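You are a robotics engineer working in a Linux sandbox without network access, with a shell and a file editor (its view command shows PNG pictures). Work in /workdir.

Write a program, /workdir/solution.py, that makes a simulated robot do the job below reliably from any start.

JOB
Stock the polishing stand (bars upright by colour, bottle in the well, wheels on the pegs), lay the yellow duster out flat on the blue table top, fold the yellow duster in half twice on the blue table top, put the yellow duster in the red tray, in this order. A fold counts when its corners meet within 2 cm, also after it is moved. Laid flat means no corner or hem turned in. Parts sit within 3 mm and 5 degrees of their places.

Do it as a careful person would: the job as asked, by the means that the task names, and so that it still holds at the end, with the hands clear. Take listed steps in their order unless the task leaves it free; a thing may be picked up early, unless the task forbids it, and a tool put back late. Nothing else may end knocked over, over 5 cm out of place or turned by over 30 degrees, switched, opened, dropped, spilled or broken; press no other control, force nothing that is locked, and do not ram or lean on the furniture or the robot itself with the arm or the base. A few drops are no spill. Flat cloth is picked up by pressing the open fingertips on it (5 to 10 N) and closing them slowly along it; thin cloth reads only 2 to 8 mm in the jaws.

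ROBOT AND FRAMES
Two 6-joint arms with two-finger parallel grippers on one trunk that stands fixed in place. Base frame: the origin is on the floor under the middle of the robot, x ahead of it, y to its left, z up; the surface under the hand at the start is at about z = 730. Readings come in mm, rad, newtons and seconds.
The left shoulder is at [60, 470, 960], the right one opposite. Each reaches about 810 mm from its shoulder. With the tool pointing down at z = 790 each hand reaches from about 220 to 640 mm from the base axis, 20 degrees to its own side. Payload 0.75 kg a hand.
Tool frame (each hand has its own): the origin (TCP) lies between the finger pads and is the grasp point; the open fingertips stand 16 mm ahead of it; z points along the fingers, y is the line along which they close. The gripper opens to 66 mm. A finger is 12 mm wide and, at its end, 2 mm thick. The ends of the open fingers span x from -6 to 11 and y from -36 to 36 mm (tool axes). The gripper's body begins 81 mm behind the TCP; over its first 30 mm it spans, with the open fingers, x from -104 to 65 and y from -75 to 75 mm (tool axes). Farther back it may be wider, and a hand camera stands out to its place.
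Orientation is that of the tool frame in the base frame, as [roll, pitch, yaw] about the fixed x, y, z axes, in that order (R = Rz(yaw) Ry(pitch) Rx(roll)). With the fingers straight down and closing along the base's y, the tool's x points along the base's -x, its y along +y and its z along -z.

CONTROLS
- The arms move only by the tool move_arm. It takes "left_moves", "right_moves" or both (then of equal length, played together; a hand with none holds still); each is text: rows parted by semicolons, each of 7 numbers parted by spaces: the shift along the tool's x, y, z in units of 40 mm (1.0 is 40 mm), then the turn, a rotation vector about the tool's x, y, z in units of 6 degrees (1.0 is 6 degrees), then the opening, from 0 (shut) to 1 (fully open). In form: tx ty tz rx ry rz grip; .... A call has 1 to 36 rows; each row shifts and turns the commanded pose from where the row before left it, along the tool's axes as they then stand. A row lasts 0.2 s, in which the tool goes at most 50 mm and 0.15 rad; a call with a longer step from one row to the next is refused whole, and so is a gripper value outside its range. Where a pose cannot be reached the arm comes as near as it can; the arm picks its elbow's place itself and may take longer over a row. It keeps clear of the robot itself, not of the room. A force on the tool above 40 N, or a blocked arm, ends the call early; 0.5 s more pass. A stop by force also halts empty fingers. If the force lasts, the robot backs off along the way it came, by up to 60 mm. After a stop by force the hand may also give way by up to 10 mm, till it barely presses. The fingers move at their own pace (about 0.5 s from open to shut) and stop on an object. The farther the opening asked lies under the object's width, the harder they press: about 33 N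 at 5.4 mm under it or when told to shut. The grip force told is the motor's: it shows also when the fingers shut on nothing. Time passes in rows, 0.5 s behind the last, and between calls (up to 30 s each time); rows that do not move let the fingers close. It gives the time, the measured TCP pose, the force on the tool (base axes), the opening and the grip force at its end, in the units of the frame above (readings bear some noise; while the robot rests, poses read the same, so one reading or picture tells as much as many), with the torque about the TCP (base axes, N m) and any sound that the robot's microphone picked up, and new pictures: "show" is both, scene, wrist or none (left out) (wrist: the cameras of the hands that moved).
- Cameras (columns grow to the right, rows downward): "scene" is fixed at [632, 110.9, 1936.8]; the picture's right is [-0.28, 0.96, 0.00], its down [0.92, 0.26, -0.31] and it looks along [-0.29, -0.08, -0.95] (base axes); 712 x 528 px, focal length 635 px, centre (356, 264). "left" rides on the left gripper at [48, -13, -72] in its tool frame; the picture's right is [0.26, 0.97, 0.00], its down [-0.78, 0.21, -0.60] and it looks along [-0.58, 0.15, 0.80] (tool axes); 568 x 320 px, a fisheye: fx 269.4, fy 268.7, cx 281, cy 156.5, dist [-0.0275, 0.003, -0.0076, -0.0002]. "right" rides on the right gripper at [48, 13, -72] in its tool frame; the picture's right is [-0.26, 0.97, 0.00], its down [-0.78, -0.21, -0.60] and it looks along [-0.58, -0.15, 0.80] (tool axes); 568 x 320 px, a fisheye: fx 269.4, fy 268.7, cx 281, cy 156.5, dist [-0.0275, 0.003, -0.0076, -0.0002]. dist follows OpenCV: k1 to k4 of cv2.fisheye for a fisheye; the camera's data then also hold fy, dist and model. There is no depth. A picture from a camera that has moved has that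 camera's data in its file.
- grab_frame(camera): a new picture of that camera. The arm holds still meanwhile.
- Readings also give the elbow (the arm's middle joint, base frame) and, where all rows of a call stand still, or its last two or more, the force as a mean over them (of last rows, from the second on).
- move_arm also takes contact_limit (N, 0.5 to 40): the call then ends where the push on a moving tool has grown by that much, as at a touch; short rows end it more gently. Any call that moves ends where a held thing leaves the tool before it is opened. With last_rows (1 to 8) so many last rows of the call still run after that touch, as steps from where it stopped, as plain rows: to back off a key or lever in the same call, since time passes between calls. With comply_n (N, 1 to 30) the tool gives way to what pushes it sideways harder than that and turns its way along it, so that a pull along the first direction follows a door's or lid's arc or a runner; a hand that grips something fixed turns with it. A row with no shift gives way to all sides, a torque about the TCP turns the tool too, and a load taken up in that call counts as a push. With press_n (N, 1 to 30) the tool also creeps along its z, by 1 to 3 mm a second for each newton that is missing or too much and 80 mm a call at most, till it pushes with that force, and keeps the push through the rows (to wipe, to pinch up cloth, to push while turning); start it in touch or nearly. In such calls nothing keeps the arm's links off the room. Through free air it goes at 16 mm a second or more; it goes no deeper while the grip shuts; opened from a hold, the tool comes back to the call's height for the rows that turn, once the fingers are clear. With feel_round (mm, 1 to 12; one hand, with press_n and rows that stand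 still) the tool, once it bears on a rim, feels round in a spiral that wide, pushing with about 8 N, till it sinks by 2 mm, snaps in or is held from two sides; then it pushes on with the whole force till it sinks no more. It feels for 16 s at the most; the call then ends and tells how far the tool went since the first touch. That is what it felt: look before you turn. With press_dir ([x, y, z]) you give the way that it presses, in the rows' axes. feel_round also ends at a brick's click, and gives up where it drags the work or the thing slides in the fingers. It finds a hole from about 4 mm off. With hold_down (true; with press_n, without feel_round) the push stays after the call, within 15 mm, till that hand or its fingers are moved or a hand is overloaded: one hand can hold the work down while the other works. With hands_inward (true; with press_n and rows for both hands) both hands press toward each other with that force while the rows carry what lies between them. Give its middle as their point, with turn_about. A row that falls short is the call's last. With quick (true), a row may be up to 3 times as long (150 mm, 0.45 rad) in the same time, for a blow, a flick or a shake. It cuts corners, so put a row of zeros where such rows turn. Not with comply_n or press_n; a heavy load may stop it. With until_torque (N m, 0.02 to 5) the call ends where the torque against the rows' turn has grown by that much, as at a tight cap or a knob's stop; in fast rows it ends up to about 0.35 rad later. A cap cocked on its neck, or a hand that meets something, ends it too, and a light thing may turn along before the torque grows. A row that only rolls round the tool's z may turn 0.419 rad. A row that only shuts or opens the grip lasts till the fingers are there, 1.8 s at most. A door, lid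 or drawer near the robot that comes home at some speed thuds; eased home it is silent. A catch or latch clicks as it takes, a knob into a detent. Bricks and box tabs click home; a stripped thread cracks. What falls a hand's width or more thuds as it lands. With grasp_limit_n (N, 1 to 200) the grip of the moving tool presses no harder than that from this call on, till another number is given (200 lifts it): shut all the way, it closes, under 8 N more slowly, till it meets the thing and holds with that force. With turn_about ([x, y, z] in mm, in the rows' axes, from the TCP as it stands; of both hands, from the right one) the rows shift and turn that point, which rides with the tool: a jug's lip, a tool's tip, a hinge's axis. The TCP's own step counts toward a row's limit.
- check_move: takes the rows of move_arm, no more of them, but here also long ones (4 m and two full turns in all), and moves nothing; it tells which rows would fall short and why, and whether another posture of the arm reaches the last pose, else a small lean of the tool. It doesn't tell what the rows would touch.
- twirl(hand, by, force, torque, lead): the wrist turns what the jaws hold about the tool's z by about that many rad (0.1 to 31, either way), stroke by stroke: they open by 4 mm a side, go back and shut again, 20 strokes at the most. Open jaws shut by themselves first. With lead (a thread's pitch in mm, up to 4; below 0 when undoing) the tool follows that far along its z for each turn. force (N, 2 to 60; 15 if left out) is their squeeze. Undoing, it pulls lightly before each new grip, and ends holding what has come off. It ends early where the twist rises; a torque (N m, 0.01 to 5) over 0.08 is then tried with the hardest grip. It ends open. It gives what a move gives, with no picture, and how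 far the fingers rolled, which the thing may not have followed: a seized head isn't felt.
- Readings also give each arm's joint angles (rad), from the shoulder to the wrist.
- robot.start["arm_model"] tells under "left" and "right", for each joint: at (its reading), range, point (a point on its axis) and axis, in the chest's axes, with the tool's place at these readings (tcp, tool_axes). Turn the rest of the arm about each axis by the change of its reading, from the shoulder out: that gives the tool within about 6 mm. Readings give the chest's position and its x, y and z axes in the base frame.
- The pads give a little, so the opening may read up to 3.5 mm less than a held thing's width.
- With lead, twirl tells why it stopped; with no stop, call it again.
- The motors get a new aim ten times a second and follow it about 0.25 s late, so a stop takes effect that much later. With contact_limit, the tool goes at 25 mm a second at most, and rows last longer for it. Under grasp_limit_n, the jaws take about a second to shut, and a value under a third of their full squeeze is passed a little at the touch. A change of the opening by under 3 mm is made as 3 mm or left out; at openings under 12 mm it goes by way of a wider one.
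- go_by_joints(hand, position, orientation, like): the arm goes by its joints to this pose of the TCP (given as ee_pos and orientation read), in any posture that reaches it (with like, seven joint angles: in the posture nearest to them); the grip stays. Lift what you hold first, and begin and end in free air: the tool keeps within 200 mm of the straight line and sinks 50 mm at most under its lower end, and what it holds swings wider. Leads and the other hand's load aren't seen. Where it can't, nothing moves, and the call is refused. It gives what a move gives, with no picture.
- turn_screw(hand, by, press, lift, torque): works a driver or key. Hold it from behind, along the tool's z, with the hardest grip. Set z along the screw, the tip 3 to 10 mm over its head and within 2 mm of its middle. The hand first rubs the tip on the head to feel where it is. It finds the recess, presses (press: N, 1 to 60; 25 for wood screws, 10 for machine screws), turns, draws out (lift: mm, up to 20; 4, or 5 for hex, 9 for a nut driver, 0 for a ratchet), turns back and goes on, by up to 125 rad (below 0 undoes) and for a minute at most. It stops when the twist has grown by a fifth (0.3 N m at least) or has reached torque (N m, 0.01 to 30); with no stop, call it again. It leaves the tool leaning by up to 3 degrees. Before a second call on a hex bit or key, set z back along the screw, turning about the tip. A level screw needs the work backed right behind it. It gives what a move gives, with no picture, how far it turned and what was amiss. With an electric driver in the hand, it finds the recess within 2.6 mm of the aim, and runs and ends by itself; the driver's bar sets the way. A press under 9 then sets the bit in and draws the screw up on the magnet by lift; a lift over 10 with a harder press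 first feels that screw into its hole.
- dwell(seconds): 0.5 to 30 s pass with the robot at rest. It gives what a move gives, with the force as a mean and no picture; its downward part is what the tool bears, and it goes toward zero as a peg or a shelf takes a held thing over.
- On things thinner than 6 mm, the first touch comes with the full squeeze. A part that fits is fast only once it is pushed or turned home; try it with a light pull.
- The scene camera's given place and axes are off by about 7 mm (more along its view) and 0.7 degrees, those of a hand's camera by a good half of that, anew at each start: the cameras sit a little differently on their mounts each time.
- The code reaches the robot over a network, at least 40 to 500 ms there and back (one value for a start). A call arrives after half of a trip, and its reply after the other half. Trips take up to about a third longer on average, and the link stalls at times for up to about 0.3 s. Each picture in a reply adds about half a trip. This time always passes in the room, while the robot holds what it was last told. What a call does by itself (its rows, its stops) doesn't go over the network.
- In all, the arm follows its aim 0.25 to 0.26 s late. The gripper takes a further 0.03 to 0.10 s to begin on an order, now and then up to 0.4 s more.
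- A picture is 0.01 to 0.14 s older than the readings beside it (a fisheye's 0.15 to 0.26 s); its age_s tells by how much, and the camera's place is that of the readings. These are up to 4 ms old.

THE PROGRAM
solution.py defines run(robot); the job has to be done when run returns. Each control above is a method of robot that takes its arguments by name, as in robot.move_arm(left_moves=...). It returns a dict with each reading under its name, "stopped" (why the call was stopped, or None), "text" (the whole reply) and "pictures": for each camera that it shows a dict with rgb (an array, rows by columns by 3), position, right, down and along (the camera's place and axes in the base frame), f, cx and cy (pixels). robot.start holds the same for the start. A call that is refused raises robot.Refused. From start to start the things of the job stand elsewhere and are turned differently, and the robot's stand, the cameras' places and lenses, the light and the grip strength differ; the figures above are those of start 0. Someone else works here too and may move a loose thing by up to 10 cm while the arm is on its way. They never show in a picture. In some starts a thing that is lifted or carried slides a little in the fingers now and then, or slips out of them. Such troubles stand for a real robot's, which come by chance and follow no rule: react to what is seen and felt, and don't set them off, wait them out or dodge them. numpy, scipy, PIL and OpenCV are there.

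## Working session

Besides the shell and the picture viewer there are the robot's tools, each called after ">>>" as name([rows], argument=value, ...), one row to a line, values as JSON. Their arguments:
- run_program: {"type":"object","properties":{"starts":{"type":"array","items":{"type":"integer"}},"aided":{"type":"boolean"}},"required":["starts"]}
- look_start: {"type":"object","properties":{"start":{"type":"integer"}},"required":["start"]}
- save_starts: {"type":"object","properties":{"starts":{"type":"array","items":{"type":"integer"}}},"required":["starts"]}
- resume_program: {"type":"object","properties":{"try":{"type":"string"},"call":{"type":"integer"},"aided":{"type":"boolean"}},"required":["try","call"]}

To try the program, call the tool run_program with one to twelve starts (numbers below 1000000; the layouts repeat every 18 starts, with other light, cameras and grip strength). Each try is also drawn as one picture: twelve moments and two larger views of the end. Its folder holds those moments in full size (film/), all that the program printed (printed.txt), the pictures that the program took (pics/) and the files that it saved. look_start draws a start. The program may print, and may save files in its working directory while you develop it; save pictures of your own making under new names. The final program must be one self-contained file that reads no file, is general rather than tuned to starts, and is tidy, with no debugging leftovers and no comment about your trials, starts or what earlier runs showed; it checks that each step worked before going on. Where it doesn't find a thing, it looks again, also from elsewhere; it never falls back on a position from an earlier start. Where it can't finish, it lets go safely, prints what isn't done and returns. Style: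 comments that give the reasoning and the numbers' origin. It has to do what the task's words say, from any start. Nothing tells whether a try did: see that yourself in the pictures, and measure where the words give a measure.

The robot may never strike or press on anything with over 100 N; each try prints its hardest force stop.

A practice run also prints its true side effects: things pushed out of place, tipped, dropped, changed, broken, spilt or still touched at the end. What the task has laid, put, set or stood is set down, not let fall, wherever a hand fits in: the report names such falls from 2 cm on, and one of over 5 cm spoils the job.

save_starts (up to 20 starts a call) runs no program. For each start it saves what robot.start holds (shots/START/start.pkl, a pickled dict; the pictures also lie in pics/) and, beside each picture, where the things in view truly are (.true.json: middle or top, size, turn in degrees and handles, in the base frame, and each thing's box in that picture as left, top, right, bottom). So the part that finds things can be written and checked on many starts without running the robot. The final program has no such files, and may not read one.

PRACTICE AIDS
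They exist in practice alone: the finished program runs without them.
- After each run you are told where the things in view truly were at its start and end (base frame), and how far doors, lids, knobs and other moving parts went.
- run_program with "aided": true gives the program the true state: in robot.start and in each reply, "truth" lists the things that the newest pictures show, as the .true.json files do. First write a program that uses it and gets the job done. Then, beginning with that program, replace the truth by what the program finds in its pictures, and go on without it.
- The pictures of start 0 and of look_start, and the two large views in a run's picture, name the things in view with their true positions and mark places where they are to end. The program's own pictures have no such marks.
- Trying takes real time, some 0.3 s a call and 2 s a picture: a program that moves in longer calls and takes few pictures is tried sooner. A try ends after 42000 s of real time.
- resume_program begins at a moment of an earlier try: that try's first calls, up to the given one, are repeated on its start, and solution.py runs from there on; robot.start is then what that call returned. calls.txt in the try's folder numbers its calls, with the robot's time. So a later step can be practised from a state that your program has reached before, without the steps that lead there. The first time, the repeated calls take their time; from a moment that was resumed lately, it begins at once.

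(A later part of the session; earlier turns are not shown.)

View /workdir/v/a.png

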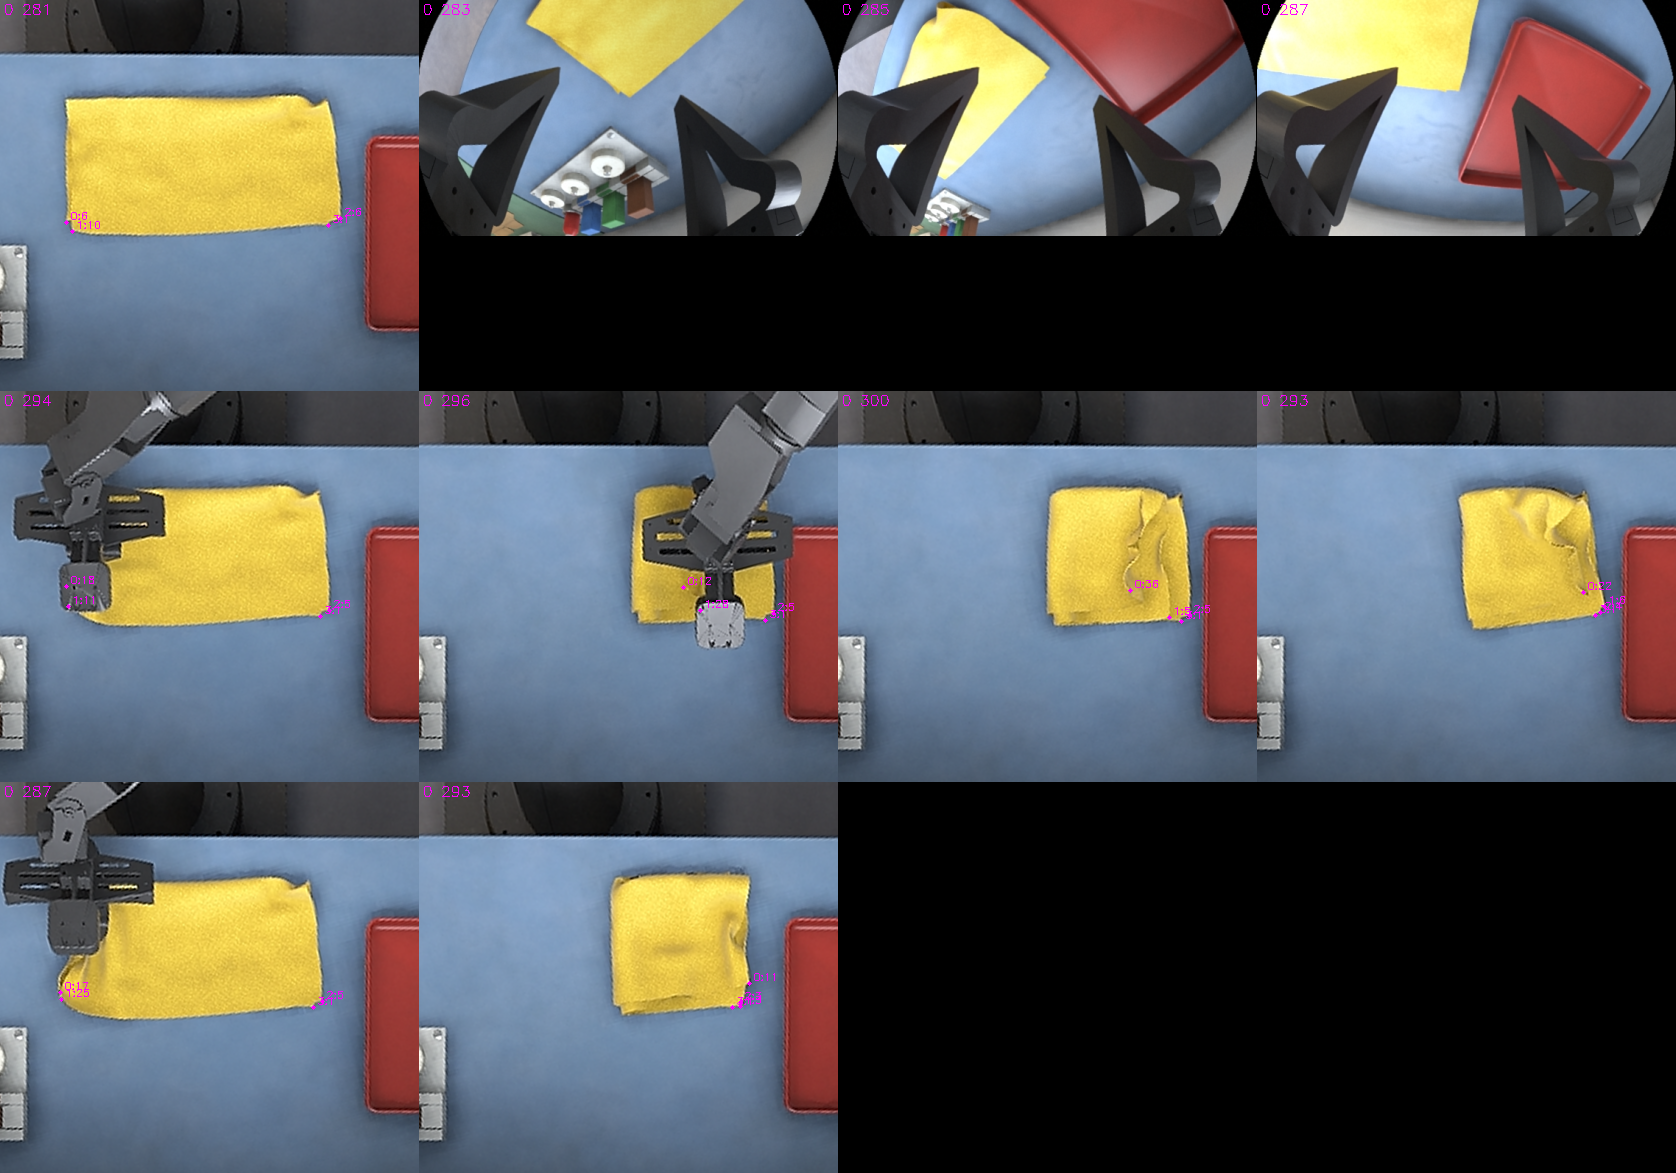

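```bash
cd /workdir
python3 - <<'E'
s=open('dev/main_k1.py').read()
s=s.replace("def fold2(w, cloth, span=56, inset=None, bias=0., lean=0., dx=0., L=HALF_HANG):","def fold2(w, cloth, span=56, inset=None, bias=0., force=6., dx=0., L=HALF_HANG, step=6., again=0):")
s=s.replace("    w.pinch(arm, w.pinch_pose(arm, spot, ahead, span=span), span); cloth_truth(w, 'pinched!')\n    end, run = np.array([spot[0] + 10","""    for k in range(again + 1):
        w.touch(arm, w.pinch_pose(arm, spot, ahead, span=span), span, force); widths = np.r_[np.linspace(span, 13, int(span / step) - 1)[1:], 0, 0]
        w.stroke(arm, [arm.pose] * len(widths), widths, force); note('pinched', arm.name, tips(arm), arm.force, arm.width); cloth_truth(w, 'pinched!')
        if k < again: w.hold_still({arm: span}, 3); w.go(arm, hovering(arm.pose, 60), speed=15); cloth_truth(w, 'freed!')
    end, run = np.array([spot[0] + 10""")
open('dev/main_k1.py','w').write(s)
E
./b.sh main_k1; cat > dev/queue.txt <<'E'
fold2(w,cloth,46,force=16,step=3.2)
fold2(w,cloth,50,dx=-22,force=10,again=1)
E
```

```text
(no output)
```

>>> resume_program(try="045_start0", call=280, aided=true)

```text
start 0: the program ran to its end; ended at 701 s after 15 calls; force stops 0; side effects: none; picture: runs/063_start0/film.png
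truly, at the start (base frame, mm): compound bar middle [380.0, -221.0, 766.0], turned -118.0 degrees; compound bar middle [386.0, -277.0, 766.0], turned 44.0 degrees; compound bar middle [316.0, 28.0, 766.0], turned 109.0 degrees; felt wheel middle [332.0, -69.0, 739.0], turned 58.0 degrees; felt wheel middle [305.0, -216.0, 739.0], turned 76.0 degrees; felt wheel middle [303.0, -331.0, 739.0], turned 110.0 degrees; polish bottle middle [433.0, -381.0, 770.0], turned -48.0 degrees; yellow duster middle [505.0, 97.0, 750.0], its own corners [[527.0, 59.0, 731.0], [508.0, -37.0, 733.0], [458.0, 104.0, 799.0], [561.0, 197.0, 731.0]], 30% lying open; blue table top top [493.0, 80.0, 730.0], turned 90.0 degrees; red tray top [450.0, 375.0, 734.0], turned 90.0 degrees; red tray middle [450.0, 375.0, 742.0], turned -90.0 degrees
truly, at the end (base frame, mm): compound bar middle [562.0, -142.0, 774.0], turned -91.0 degrees; compound bar middle [563.0, -201.0, 774.0], turned 90.0 degrees; compound bar middle [563.0, -263.0, 774.0], turned 90.0 degrees; felt wheel middle [500.0, -146.0, 747.0], turned 20.0 degrees; felt wheel middle [500.0, -314.0, 747.0], turned 47.0 degrees; felt wheel middle [500.0, -230.0, 747.0], turned 88.0 degrees; polish bottle middle [561.0, -330.0, 778.0], turned -1.0 degrees; yellow duster middle [376.0, 108.0, 741.0], its own corners [[348.0, -36.0, 736.0], [457.0, 63.0, 735.0], [438.0, 96.0, 733.0], [347.0, 157.0, 731.0]], 34% lying open; blue table top top [493.0, 80.0, 730.0], turned 90.0 degrees; red tray top [450.0, 375.0, 734.0], turned 90.0 degrees; brown spares box left lid wing middle [332.0, -685.0, 731.0], turned to 0.0 degrees (shut 90.0, open 0.0); white tray middle [192.0, 682.0, 740.0], turned 0.0 degrees; brown spares box lid middle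 [428.0, -688.0, 731.0], turned to 0.0 degrees (shut 90.0, open 0.0); brown spares box lid flap middle [428.0, -587.0, 731.0], turned to 0.0 degrees (shut 90.0, open 0.0); brown spares box left back ear middle [322.0, -795.0, 731.0], turned to 0.0 degrees (shut 90.0, open 0.0); clothes brush middle [202.0, 870.0, 778.0], turned 14.0 degrees
truly, parts that move: brown spares box left lid wing turns from 90 (shut) to 0 (open) degrees: 0 at the start, 0 to 0 on the way, 0 at the end; brown spares box lid turns from 90 (shut) to 0 (open) degrees: 0 at the start, 0 to 0 on the way, 0 at the end; brown spares box lid flap turns from 90 (shut) to 0 (open) degrees: 0 at the start, 0 to 0 on the way, 0 at the end; brown spares box left back ear turns from 90 (shut) to 0 (open) degrees: 0 at the start, 0 to 0 on the way, 0 at the end; brown spares box back wall turns from 90 (shut) to 0 (open) degrees: -0 at the start, -0 to -0 on the way, -0 at the end; brown spares box right lid wing turns from 90 (shut) to 0 (open) degrees: 0 at the start, 0 to 0 on the way, 0 at the end
```

>>> resume_program(try="045_start0", call=280, aided=true)

```text
start 0: the program ran to its end; ended at 718 s after 24 calls; force stops 0; side effects: none; picture: runs/064_start0/film.png
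truly, at the start (base frame, mm): compound bar middle [380.0, -221.0, 766.0], turned -118.0 degrees; compound bar middle [386.0, -277.0, 766.0], turned 44.0 degrees; compound bar middle [316.0, 28.0, 766.0], turned 109.0 degrees; felt wheel middle [332.0, -69.0, 739.0], turned 58.0 degrees; felt wheel middle [305.0, -216.0, 739.0], turned 76.0 degrees; felt wheel middle [303.0, -331.0, 739.0], turned 110.0 degrees; polish bottle middle [433.0, -381.0, 770.0], turned -48.0 degrees; yellow duster middle [505.0, 97.0, 750.0], its own corners [[527.0, 59.0, 731.0], [508.0, -37.0, 733.0], [458.0, 104.0, 799.0], [561.0, 197.0, 731.0]], 30% lying open; blue table top top [493.0, 80.0, 730.0], turned 90.0 degrees; red tray top [450.0, 375.0, 734.0], turned 90.0 degrees; red tray middle [450.0, 375.0, 742.0], turned -90.0 degrees
truly, at the end (base frame, mm): compound bar middle [562.0, -142.0, 774.0], turned -91.0 degrees; compound bar middle [563.0, -201.0, 774.0], turned 90.0 degrees; compound bar middle [563.0, -263.0, 774.0], turned 90.0 degrees; felt wheel middle [500.0, -146.0, 747.0], turned 20.0 degrees; felt wheel middle [500.0, -314.0, 747.0], turned 47.0 degrees; felt wheel middle [500.0, -230.0, 747.0], turned 88.0 degrees; polish bottle middle [561.0, -330.0, 778.0], turned -1.0 degrees; yellow duster middle [359.0, 112.0, 745.0], its own corners [[332.0, -10.0, 737.0], [424.0, 63.0, 748.0], [400.0, 67.0, 731.0], [374.0, 129.0, 731.0]], 25% lying open; blue table top top [493.0, 80.0, 730.0], turned 90.0 degrees; red tray top [450.0, 375.0, 734.0], turned 90.0 degrees; brown spares box left lid wing middle [332.0, -685.0, 731.0], turned to 0.0 degrees (shut 90.0, open 0.0); white tray middle [192.0, 682.0, 740.0], turned 0.0 degrees; brown spares box lid middle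 [428.0, -688.0, 731.0], turned to 0.0 degrees (shut 90.0, open 0.0); brown spares box lid flap middle [428.0, -587.0, 731.0], turned to 0.0 degrees (shut 90.0, open 0.0); brown spares box left back ear middle [322.0, -795.0, 731.0], turned to 0.0 degrees (shut 90.0, open 0.0); clothes brush middle [202.0, 870.0, 778.0], turned 14.0 degrees
truly, parts that move: brown spares box left lid wing turns from 90 (shut) to 0 (open) degrees: 0 at the start, 0 to 0 on the way, 0 at the end; brown spares box lid turns from 90 (shut) to 0 (open) degrees: 0 at the start, 0 to 0 on the way, 0 at the end; brown spares box lid flap turns from 90 (shut) to 0 (open) degrees: 0 at the start, 0 to 0 on the way, 0 at the end; brown spares box left back ear turns from 90 (shut) to 0 (open) degrees: 0 at the start, 0 to 0 on the way, 0 at the end; brown spares box back wall turns from 90 (shut) to 0 (open) degrees: -0 at the start, -0 to -0 on the way, -0 at the end; brown spares box right lid wing turns from 90 (shut) to 0 (open) degrees: 0 at the start, 0 to 0 on the way, 0 at the end
```

```bash
cd /workdir && dev/fl.sh 063 064 | grep -v "start \[\|ends"; python3 dev/sv.py 6 1.6 063:tag=pinched,fold2 064:tag=pinched,freed,fold2
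```

```text
== 063_start0
280 JOB fold2(w,cloth,46,force=16,step=3.2)
286 left w 5.00
287 pinched! [[438,-71,7],[452,-48,7],[441,218,5],[447,207,1]]  top 28.00 open 0.46
289 hung! [[372,-66,7],[435,8,1],[436,69,19],[348,140,1]]  top 140.00 open 0.26
291 laid [[348,-36,6],[456,64,6],[438,96,3],[347,157,1]]  top 36.00 open 0.33
295 fold2 [[348,-36,6],[457,63,5],[438,96,3],[347,157,1]]  top 37.00 open 0.34
295 GAPS {(2,1): 38} 
== 064_start0
280 JOB fold2(w,cloth,50,dx=-22,force=10,again=1)
286 left w 2.20
287 pinched! [[436,-61,6],[444,-47,8],[427,226,5],[435,216,1]]  top 28.00 open 0.46
290 freed! [[433,-59,6],[444,-47,7],[437,244,5],[444,233,1]]  top 29.00 open 0.51
295 left w 8.60
296 pinched! [[430,-56,6],[442,-42,7],[431,226,5],[438,215,1]]  top 29.00 open 0.44
298 hung! [[349,-54,6],[399,-37,1],[408,52,4],[366,106,1]]  top 143.00 open 0.19
300 laid [[331,-6,7],[425,64,20],[400,67,1],[374,129,1]]  top 42.00 open 0.24
304 fold2 [[332,-10,7],[424,63,18],[400,67,1],[374,129,1]]  top 45.00 open 0.25
304 GAPS {(2,1): 24,(3,1): 83,(3,2): 67} 
```

View /workdir/v/a.png

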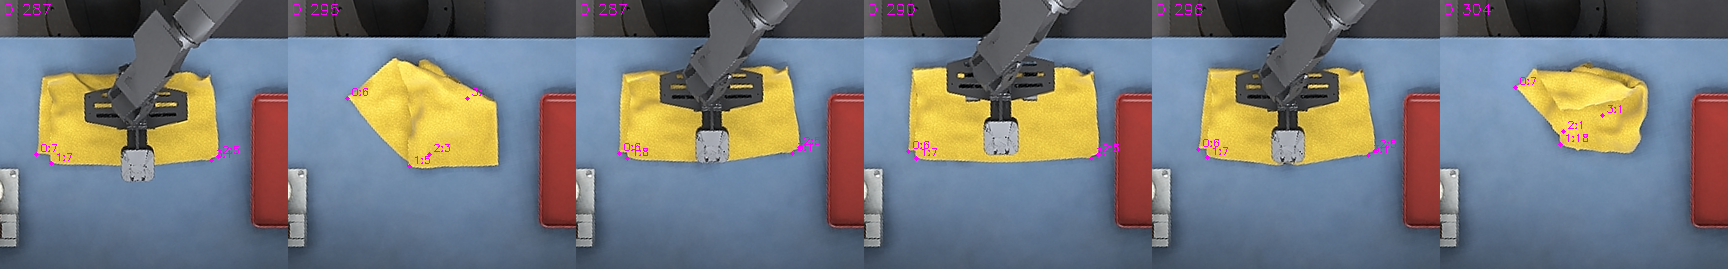

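```bash
cd /workdir
python3 - <<'E'
s=open('dev/main_k1.py').read()
s=s.replace("def run(robot):",'''def fold2z(w, cloth, span=64, out=6., tilts=3., t=70., dx=0., side=-1, low=14., L=225., y0=-40., sweep=70., iron=True):
    arm = w.left; middle, ahead, size = cloth.frame(); across = side * left_of(ahead)
    middle, length = cloth.chord(middle + dx * ahead, across, 25)
    end = middle + length / 2 * across; hd = angle_of(ahead); way = -across
    scoop(w, arm, end, way, span, out, tilts); cloth_truth(w, 'pinched!')
    p = lambda s, h: at(end + s * way, h)
    w.carry(arm, [p(75, 70), p(110, 170), p(110, L + 15), p(y0 + 40, L + 25)], hd, 15); cloth_truth(w, 'hung!')
    s0 = y0 + 40
    w.carry(arm, [p(s0 + 15, L - 5), p(s0 + sweep, L - 40), p(s0 + sweep + 70, L - 85), p(s0 + sweep + 115, 85)], hd, 15); c = cloth_truth(w, 'half!')
    k = np.argsort(c[:, 2])[:2]; hem = (c[k, :2].mean(0) - end) @ way; note('hem', hem, tips(arm))
    w.carry(arm, [p(hem + 135, 75), p(hem + t + 22, 48), p(hem + t, low)], hd, 12); cloth_truth(w, 'laid'); note('tips', tips(arm))
    here = arm.pose; parts = np.linspace(0, 1, 5)[1:]
    w.play({arm: [here.moved(np.r_[across * 30 * p, 0]) for p in parts]}, {arm: np.maximum(13, 62 * parts)})
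    w.go(arm, hovering(arm.pose, FLIGHT), speed=15); w.release()
    cloth, c = report(w, 'fold2'); note('GAPS', gaps(c), cloth.frame()); return cloth
def run(robot):''')
open('dev/main_k1.py','w').write(s)
E
./b.sh main_k1; cat > dev/queue.txt <<'E'
fold2z(w,cloth)
fold2z(w,cloth,side=1)
E
```

```text
(no output)
```

>>> resume_program(try="045_start0", call=280, aided=true)

```text
start 0: the program ran to its end; ended at 702 s after 17 calls; force stops 0; side effects: none; picture: runs/065_start0/film.png
truly, at the start (base frame, mm): compound bar middle [380.0, -221.0, 766.0], turned -118.0 degrees; compound bar middle [386.0, -277.0, 766.0], turned 44.0 degrees; compound bar middle [316.0, 28.0, 766.0], turned 109.0 degrees; felt wheel middle [332.0, -69.0, 739.0], turned 58.0 degrees; felt wheel middle [305.0, -216.0, 739.0], turned 76.0 degrees; felt wheel middle [303.0, -331.0, 739.0], turned 110.0 degrees; polish bottle middle [433.0, -381.0, 770.0], turned -48.0 degrees; yellow duster middle [505.0, 97.0, 750.0], its own corners [[527.0, 59.0, 731.0], [508.0, -37.0, 733.0], [458.0, 104.0, 799.0], [561.0, 197.0, 731.0]], 30% lying open; blue table top top [493.0, 80.0, 730.0], turned 90.0 degrees; red tray top [450.0, 375.0, 734.0], turned 90.0 degrees; red tray middle [450.0, 375.0, 742.0], turned -90.0 degrees
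truly, at the end (base frame, mm): compound bar middle [562.0, -142.0, 774.0], turned -91.0 degrees; compound bar middle [563.0, -201.0, 774.0], turned 90.0 degrees; compound bar middle [563.0, -263.0, 774.0], turned 90.0 degrees; felt wheel middle [500.0, -146.0, 747.0], turned 20.0 degrees; felt wheel middle [500.0, -314.0, 747.0], turned 47.0 degrees; felt wheel middle [500.0, -230.0, 747.0], turned 88.0 degrees; polish bottle middle [561.0, -330.0, 778.0], turned -1.0 degrees; yellow duster middle [369.0, 57.0, 738.0], its own corners [[418.0, 44.0, 737.0], [445.0, 62.0, 734.0], [444.0, 17.0, 733.0], [448.0, 4.0, 731.0]], 26% lying open; blue table top top [493.0, 80.0, 730.0], turned 90.0 degrees; red tray top [450.0, 375.0, 734.0], turned 90.0 degrees; brown spares box left lid wing middle [332.0, -685.0, 731.0], turned to 0.0 degrees (shut 90.0, open 0.0); white tray middle [192.0, 682.0, 740.0], turned 0.0 degrees; brown spares box lid middle [428.0, -688.0, 731.0], turned to 0.0 degrees (shut 90.0, open 0.0); brown spares box lid flap middle [428.0, -587.0, 731.0], turned to 0.0 degrees (shut 90.0, open 0.0); brown spares box left back ear middle [322.0, -795.0, 731.0], turned to 0.0 degrees (shut 90.0, open 0.0); brown spares box back wall middle [428.0, -795.0, 731.0], turned to -0.0 degrees (shut 90.0, open 0.0)
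truly, parts that move: brown spares box left lid wing turns from 90 (shut) to 0 (open) degrees: 0 at the start, 0 to 0 on the way, 0 at the end; brown spares box lid turns from 90 (shut) to 0 (open) degrees: 0 at the start, 0 to 0 on the way, 0 at the end; brown spares box lid flap turns from 90 (shut) to 0 (open) degrees: 0 at the start, 0 to 0 on the way, 0 at the end; brown spares box left back ear turns from 90 (shut) to 0 (open) degrees: 0 at the start, 0 to 0 on the way, 0 at the end; brown spares box back wall turns from 90 (shut) to 0 (open) degrees: -0 at the start, -0 to -0 on the way, -0 at the end; brown spares box right lid wing turns from 90 (shut) to 0 (open) degrees: 0 at the start, 0 to 0 on the way, 0 at the end
```

>>> resume_program(try="045_start0", call=280, aided=true)

```text
start 0: the program ran to its end; ended at 700 s after 17 calls; force stops 0; side effects: none; picture: runs/066_start0/film.png
truly, at the start (base frame, mm): compound bar middle [380.0, -221.0, 766.0], turned -118.0 degrees; compound bar middle [386.0, -277.0, 766.0], turned 44.0 degrees; compound bar middle [316.0, 28.0, 766.0], turned 109.0 degrees; felt wheel middle [332.0, -69.0, 739.0], turned 58.0 degrees; felt wheel middle [305.0, -216.0, 739.0], turned 76.0 degrees; felt wheel middle [303.0, -331.0, 739.0], turned 110.0 degrees; polish bottle middle [433.0, -381.0, 770.0], turned -48.0 degrees; yellow duster middle [505.0, 97.0, 750.0], its own corners [[527.0, 59.0, 731.0], [508.0, -37.0, 733.0], [458.0, 104.0, 799.0], [561.0, 197.0, 731.0]], 30% lying open; blue table top top [493.0, 80.0, 730.0], turned 90.0 degrees; red tray top [450.0, 375.0, 734.0], turned 90.0 degrees; red tray middle [450.0, 375.0, 742.0], turned -90.0 degrees
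truly, at the end (base frame, mm): compound bar middle [562.0, -142.0, 774.0], turned -91.0 degrees; compound bar middle [563.0, -201.0, 774.0], turned 90.0 degrees; compound bar middle [563.0, -263.0, 774.0], turned 90.0 degrees; felt wheel middle [500.0, -146.0, 747.0], turned 20.0 degrees; felt wheel middle [500.0, -314.0, 747.0], turned 47.0 degrees; felt wheel middle [500.0, -230.0, 747.0], turned 88.0 degrees; polish bottle middle [561.0, -330.0, 778.0], turned -1.0 degrees; yellow duster middle [369.0, 142.0, 737.0], its own corners [[429.0, 177.0, 735.0], [436.0, 190.0, 736.0], [429.0, 146.0, 738.0], [433.0, 142.0, 735.0]], 27% lying open; blue table top top [493.0, 80.0, 730.0], turned 90.0 degrees; red tray top [450.0, 375.0, 734.0], turned 90.0 degrees; brown spares box left lid wing middle [332.0, -685.0, 731.0], turned to 0.0 degrees (shut 90.0, open 0.0); white tray middle [192.0, 682.0, 740.0], turned 0.0 degrees; brown spares box lid middle [428.0, -688.0, 731.0], turned to 0.0 degrees (shut 90.0, open 0.0); brown spares box lid flap middle [428.0, -587.0, 731.0], turned to 0.0 degrees (shut 90.0, open 0.0); brown spares box left back ear middle [322.0, -795.0, 731.0], turned to 0.0 degrees (shut 90.0, open 0.0); clothes brush middle [202.0, 870.0, 778.0], turned 14.0 degrees
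truly, parts that move: brown spares box left lid wing turns from 90 (shut) to 0 (open) degrees: 0 at the start, 0 to 0 on the way, 0 at the end; brown spares box lid turns from 90 (shut) to 0 (open) degrees: 0 at the start, 0 to 0 on the way, 0 at the end; brown spares box lid flap turns from 90 (shut) to 0 (open) degrees: 0 at the start, 0 to 0 on the way, 0 at the end; brown spares box left back ear turns from 90 (shut) to 0 (open) degrees: 0 at the start, 0 to 0 on the way, 0 at the end; brown spares box back wall turns from 90 (shut) to 0 (open) degrees: -0 at the start, -0 to -0 on the way, -0 at the end; brown spares box right lid wing turns from 90 (shut) to 0 (open) degrees: 0 at the start, 0 to 0 on the way, 0 at the end
```

```bash
cd /workdir && dev/fl.sh 065 066 | grep -v "start \[\|ends"; python3 dev/sv.py 4 1.3 065:tag=hung,half,laid,fold2 066:tag=hung,half,laid,fold2
```

```text
== 065_start0
280 JOB fold2z(w,cloth)
286 left w 3.40
287 pinched! [[404,-60,13],[428,-55,11],[433,229,5],[439,220,1]]  top 31.00 open 0.46
289 hung! [[400,-86,234],[419,-87,232],[445,17,4],[449,6,1]]  top 248.00 open 0.17
291 half! [[399,88,91],[416,85,87],[444,17,2],[448,5,1]]  top 120.00 open 0.26
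291 hem 68.62 [370.7 127.7 822.1]
293 laid [[402,46,7],[428,56,5],[444,16,2],[448,4,1]]  top 37.00 open 0.26
293 tips [368.3 83.4 740.1]
297 fold2 [[418,44,7],[445,62,4],[444,17,3],[448,4,1]]  top 28.00 open 0.26
297 GAPS {(1,0): 32,(2,0): 37,(2,1): 45,(3,0): 50,(3,1): 58,(3,2): 14} 
== 066_start0
280 JOB fold2z(w,cloth,side=1)
286 left w 3.40
287 pinched! [[434,-59,7],[446,-51,9],[410,224,1],[423,218,1]]  top 36.00 open 0.46
289 hung! [[431,180,4],[439,198,9],[392,279,254],[402,277,247]]  top 279.00 open 0.15
291 half! [[429,177,5],[436,189,5],[408,97,82],[418,90,72]]  top 115.00 open 0.29
291 hem 56.67 [369.8 57.5 806.7]
293 laid [[429,177,5],[436,190,6],[409,150,14],[419,142,7]]  top 42.00 open 0.27
293 tips [370.6 111.1 746.5]
297 fold2 [[429,177,5],[436,190,6],[429,146,8],[433,142,5]]  top 29.00 open 0.27
297 GAPS {(1,0): 15,(2,0): 31,(2,1): 45,(3,0): 35,(3,1): 48,(3,2): 6} 
```

View /workdir/v/a.png

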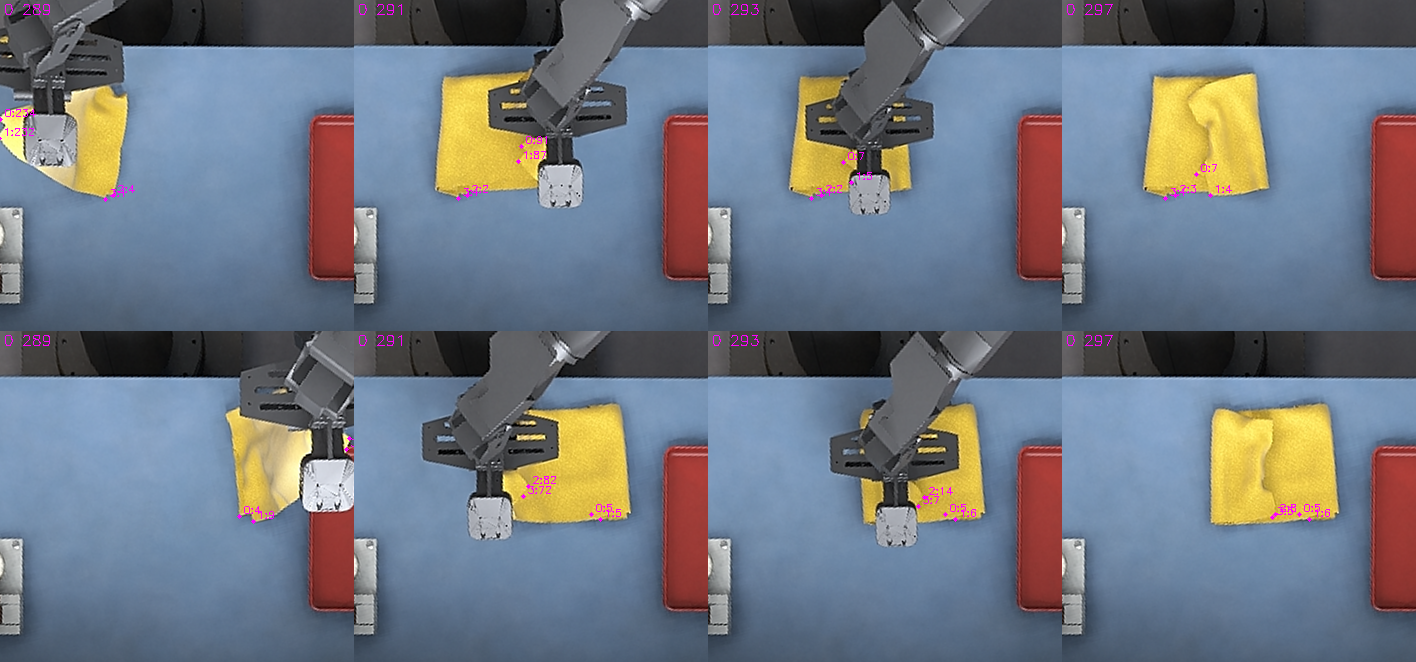

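```bash
cd /workdir
python3 - <<'E'
s=open('dev/main_k1.py').read()
a=s.index("def fold2z"); b=s.index("def run(robot):")
s=s[:a]+'''def fold2z(w, cloth, span=64, out=6., tilts=3., t=33., dx=0., side=-1, low=14., L=265., s0=20., iron=False):
    arm = w.left; middle, ahead, size = cloth.frame(); across = side * left_of(ahead)
    middle, length = cloth.chord(middle + dx * ahead, across, 25)
    end = middle + length / 2 * across; hd = angle_of(ahead); way = -across
    scoop(w, arm, end, way, span, out, tilts); cloth_truth(w, 'pinched!')
    p = lambda s, h: at(end + s * way, h)
    w.carry(arm, [p(75, 70), p(110, 170), p(90, L + 35), p(s0, L + 45)], hd, 15); cloth_truth(w, 'hung!')
    w.carry(arm, [p(s0 + 10, L + 15), p(s0 + 50, L - 12), p(s0 + 110, L - 45), p(s0 + 170, L - 95), p(s0 + 215, 120)], hd, 17); c = cloth_truth(w, 'half!')
    k = np.argsort(c[:, 2])[:2]; hem = (c[k, :2].mean(0) - end) @ way; note('hem', hem, tips(arm))
    w.carry(arm, [p(hem + 135, 105), p(hem + 85, 80), p(hem + t + 14, 42), p(hem + t, low)], hd, 12); cloth_truth(w, 'laid'); note('tips', tips(arm))
    here = arm.pose; parts = np.linspace(0, 1, 5)[1:]
    w.play({arm: [here.moved(np.r_[across * 20 * p, 0]) for p in parts]}, {arm: np.maximum(13, 50 * parts)})
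    w.go(arm, hovering(arm.pose, FLIGHT), speed=15); w.release()
    cloth, c = report(w, 'fold2'); note('GAPS', gaps(c), cloth.frame()); return cloth
'''+s[b:]
open('dev/main_k1.py','w').write(s)
E
./b.sh main_k1; cat > dev/queue.txt <<'E'
fold2z(w,cloth)
fold2z(w,cloth,side=1)
E
```

```text
(no output)
```

>>> resume_program(try="045_start0", call=280, aided=true)

```text
start 0: the program ran to its end; ended at 703 s after 17 calls; force stops 0; side effects: none; picture: runs/067_start0/film.png
truly, at the start (base frame, mm): compound bar middle [380.0, -221.0, 766.0], turned -118.0 degrees; compound bar middle [386.0, -277.0, 766.0], turned 44.0 degrees; compound bar middle [316.0, 28.0, 766.0], turned 109.0 degrees; felt wheel middle [332.0, -69.0, 739.0], turned 58.0 degrees; felt wheel middle [305.0, -216.0, 739.0], turned 76.0 degrees; felt wheel middle [303.0, -331.0, 739.0], turned 110.0 degrees; polish bottle middle [433.0, -381.0, 770.0], turned -48.0 degrees; yellow duster middle [505.0, 97.0, 750.0], its own corners [[527.0, 59.0, 731.0], [508.0, -37.0, 733.0], [458.0, 104.0, 799.0], [561.0, 197.0, 731.0]], 30% lying open; blue table top top [493.0, 80.0, 730.0], turned 90.0 degrees; red tray top [450.0, 375.0, 734.0], turned 90.0 degrees; red tray middle [450.0, 375.0, 742.0], turned -90.0 degrees
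truly, at the end (base frame, mm): compound bar middle [562.0, -142.0, 774.0], turned -91.0 degrees; compound bar middle [563.0, -201.0, 774.0], turned 90.0 degrees; compound bar middle [563.0, -263.0, 774.0], turned 90.0 degrees; felt wheel middle [500.0, -146.0, 747.0], turned 20.0 degrees; felt wheel middle [500.0, -314.0, 747.0], turned 47.0 degrees; felt wheel middle [500.0, -230.0, 747.0], turned 88.0 degrees; polish bottle middle [561.0, -330.0, 778.0], turned -1.0 degrees; yellow duster middle [361.0, 80.0, 739.0], its own corners [[417.0, 17.0, 739.0], [443.0, 26.0, 734.0], [429.0, 32.0, 731.0], [405.0, -7.0, 731.0]], 26% lying open; blue table top top [493.0, 80.0, 730.0], turned 90.0 degrees; red tray top [450.0, 375.0, 734.0], turned 90.0 degrees; brown spares box left lid wing middle [332.0, -685.0, 731.0], turned to 0.0 degrees (shut 90.0, open 0.0); white tray middle [192.0, 682.0, 740.0], turned 0.0 degrees; brown spares box lid middle [428.0, -688.0, 731.0], turned to 0.0 degrees (shut 90.0, open 0.0); brown spares box lid flap middle [428.0, -587.0, 731.0], turned to 0.0 degrees (shut 90.0, open 0.0); brown spares box left back ear middle [322.0, -795.0, 731.0], turned to 0.0 degrees (shut 90.0, open 0.0); brown spares box back wall middle [428.0, -795.0, 731.0], turned to -0.0 degrees (shut 90.0, open 0.0)
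truly, parts that move: brown spares box left lid wing turns from 90 (shut) to 0 (open) degrees: 0 at the start, 0 to 0 on the way, 0 at the end; brown spares box lid turns from 90 (shut) to 0 (open) degrees: 0 at the start, 0 to 0 on the way, 0 at the end; brown spares box lid flap turns from 90 (shut) to 0 (open) degrees: 0 at the start, 0 to 0 on the way, 0 at the end; brown spares box left back ear turns from 90 (shut) to 0 (open) degrees: 0 at the start, 0 to 0 on the way, 0 at the end; brown spares box back wall turns from 90 (shut) to 0 (open) degrees: -0 at the start, -0 to -0 on the way, -0 at the end; brown spares box right lid wing turns from 90 (shut) to 0 (open) degrees: 0 at the start, 0 to 0 on the way, 0 at the end
```

>>> resume_program(try="045_start0", call=280, aided=true)

```text
start 0: the program ran to its end; ended at 702 s after 17 calls; force stops 0; side effects: none; picture: runs/068_start0/film.png
truly, at the start (base frame, mm): compound bar middle [380.0, -221.0, 766.0], turned -118.0 degrees; compound bar middle [386.0, -277.0, 766.0], turned 44.0 degrees; compound bar middle [316.0, 28.0, 766.0], turned 109.0 degrees; felt wheel middle [332.0, -69.0, 739.0], turned 58.0 degrees; felt wheel middle [305.0, -216.0, 739.0], turned 76.0 degrees; felt wheel middle [303.0, -331.0, 739.0], turned 110.0 degrees; polish bottle middle [433.0, -381.0, 770.0], turned -48.0 degrees; yellow duster middle [505.0, 97.0, 750.0], its own corners [[527.0, 59.0, 731.0], [508.0, -37.0, 733.0], [458.0, 104.0, 799.0], [561.0, 197.0, 731.0]], 30% lying open; blue table top top [493.0, 80.0, 730.0], turned 90.0 degrees; red tray top [450.0, 375.0, 734.0], turned 90.0 degrees; red tray middle [450.0, 375.0, 742.0], turned -90.0 degrees
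truly, at the end (base frame, mm): compound bar middle [562.0, -142.0, 774.0], turned -91.0 degrees; compound bar middle [563.0, -201.0, 774.0], turned 90.0 degrees; compound bar middle [563.0, -263.0, 774.0], turned 90.0 degrees; felt wheel middle [500.0, -146.0, 747.0], turned 20.0 degrees; felt wheel middle [500.0, -314.0, 747.0], turned 47.0 degrees; felt wheel middle [500.0, -230.0, 747.0], turned 88.0 degrees; polish bottle middle [561.0, -330.0, 778.0], turned -1.0 degrees; yellow duster middle [367.0, 113.0, 738.0], its own corners [[420.0, 201.0, 731.0], [436.0, 167.0, 731.0], [424.0, 190.0, 746.0], [418.0, 197.0, 733.0]], 27% lying open; blue table top top [493.0, 80.0, 730.0], turned 90.0 degrees; red tray top [450.0, 375.0, 734.0], turned 90.0 degrees; brown spares box left lid wing middle [332.0, -685.0, 731.0], turned to 0.0 degrees (shut 90.0, open 0.0); white tray middle [192.0, 682.0, 740.0], turned 0.0 degrees; brown spares box lid middle [428.0, -688.0, 731.0], turned to 0.0 degrees (shut 90.0, open 0.0); brown spares box lid flap middle [428.0, -587.0, 731.0], turned to 0.0 degrees (shut 90.0, open 0.0); brown spares box left back ear middle [322.0, -795.0, 731.0], turned to 0.0 degrees (shut 90.0, open 0.0); clothes brush middle [202.0, 870.0, 778.0], turned 14.0 degrees
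truly, parts that move: brown spares box left lid wing turns from 90 (shut) to 0 (open) degrees: 0 at the start, 0 to 0 on the way, 0 at the end; brown spares box lid turns from 90 (shut) to 0 (open) degrees: 0 at the start, 0 to 0 on the way, 0 at the end; brown spares box lid flap turns from 90 (shut) to 0 (open) degrees: 0 at the start, 0 to 0 on the way, 0 at the end; brown spares box left back ear turns from 90 (shut) to 0 (open) degrees: 0 at the start, 0 to 0 on the way, 0 at the end; brown spares box back wall turns from 90 (shut) to 0 (open) degrees: -0 at the start, -0 to -0 on the way, -0 at the end; brown spares box right lid wing turns from 90 (shut) to 0 (open) degrees: 0 at the start, 0 to 0 on the way, 0 at the end
```

```bash
cd /workdir && dev/fl.sh 067 068 | grep -v "start \[\|ends"; python3 dev/sv.py 6 1.5 067:tag=hung,half,fold2 068:tag=hung,half,fold2
```

```text
== 067_start0
280 JOB fold2z(w,cloth)
286 left w 4.20
287 pinched! [[410,-56,21],[429,-57,12],[432,228,5],[438,220,1]]  top 30.00 open 0.46
289 hung! [[415,-54,307],[441,-32,296],[434,-14,28],[428,-31,26]]  top 308.00 open 0.08
291 half! [[409,144,138],[425,142,127],[428,46,1],[408,8,1]]  top 153.00 open 0.28
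291 hem 85.01 [369.2 177.5 857.7]
293 laid [[414,32,17],[432,35,6],[429,40,1],[405,5,1]]  top 48.00 open 0.25
293 tips [370.1 62.8 739. ]
297 fold2 [[417,17,9],[443,26,4],[429,32,1],[405,-7,1]]  top 46.00 open 0.26
297 GAPS {(1,0): 28,(2,0): 19,(2,1): 15,(3,0): 27,(3,1): 50,(3,2): 46} 
== 068_start0
280 JOB fold2z(w,cloth,side=1)
286 left w 2.90
287 pinched! [[434,-62,7],[447,-52,8],[409,224,1],[422,220,1]]  top 31.00 open 0.46
289 hung! [[425,215,38],[431,199,58],[411,251,315],[415,252,312]]  top 339.00 open 0.08
291 half! [[419,200,7],[435,167,1],[415,42,116],[417,44,113]]  top 136.00 open 0.30
291 hem 56.09 [370.9 7.3 839.9]
293 laid [[420,200,1],[436,167,1],[414,182,26],[412,187,20]]  top 46.00 open 0.26
293 tips [370.1 148.1 751.4]
297 fold2 [[420,201,1],[436,167,1],[424,190,16],[418,197,3]]  top 34.00 open 0.27
297 GAPS {(1,0): 38,(2,0): 12,(2,1): 26,(3,0): 4,(3,1): 35,(3,2): 9} 
```

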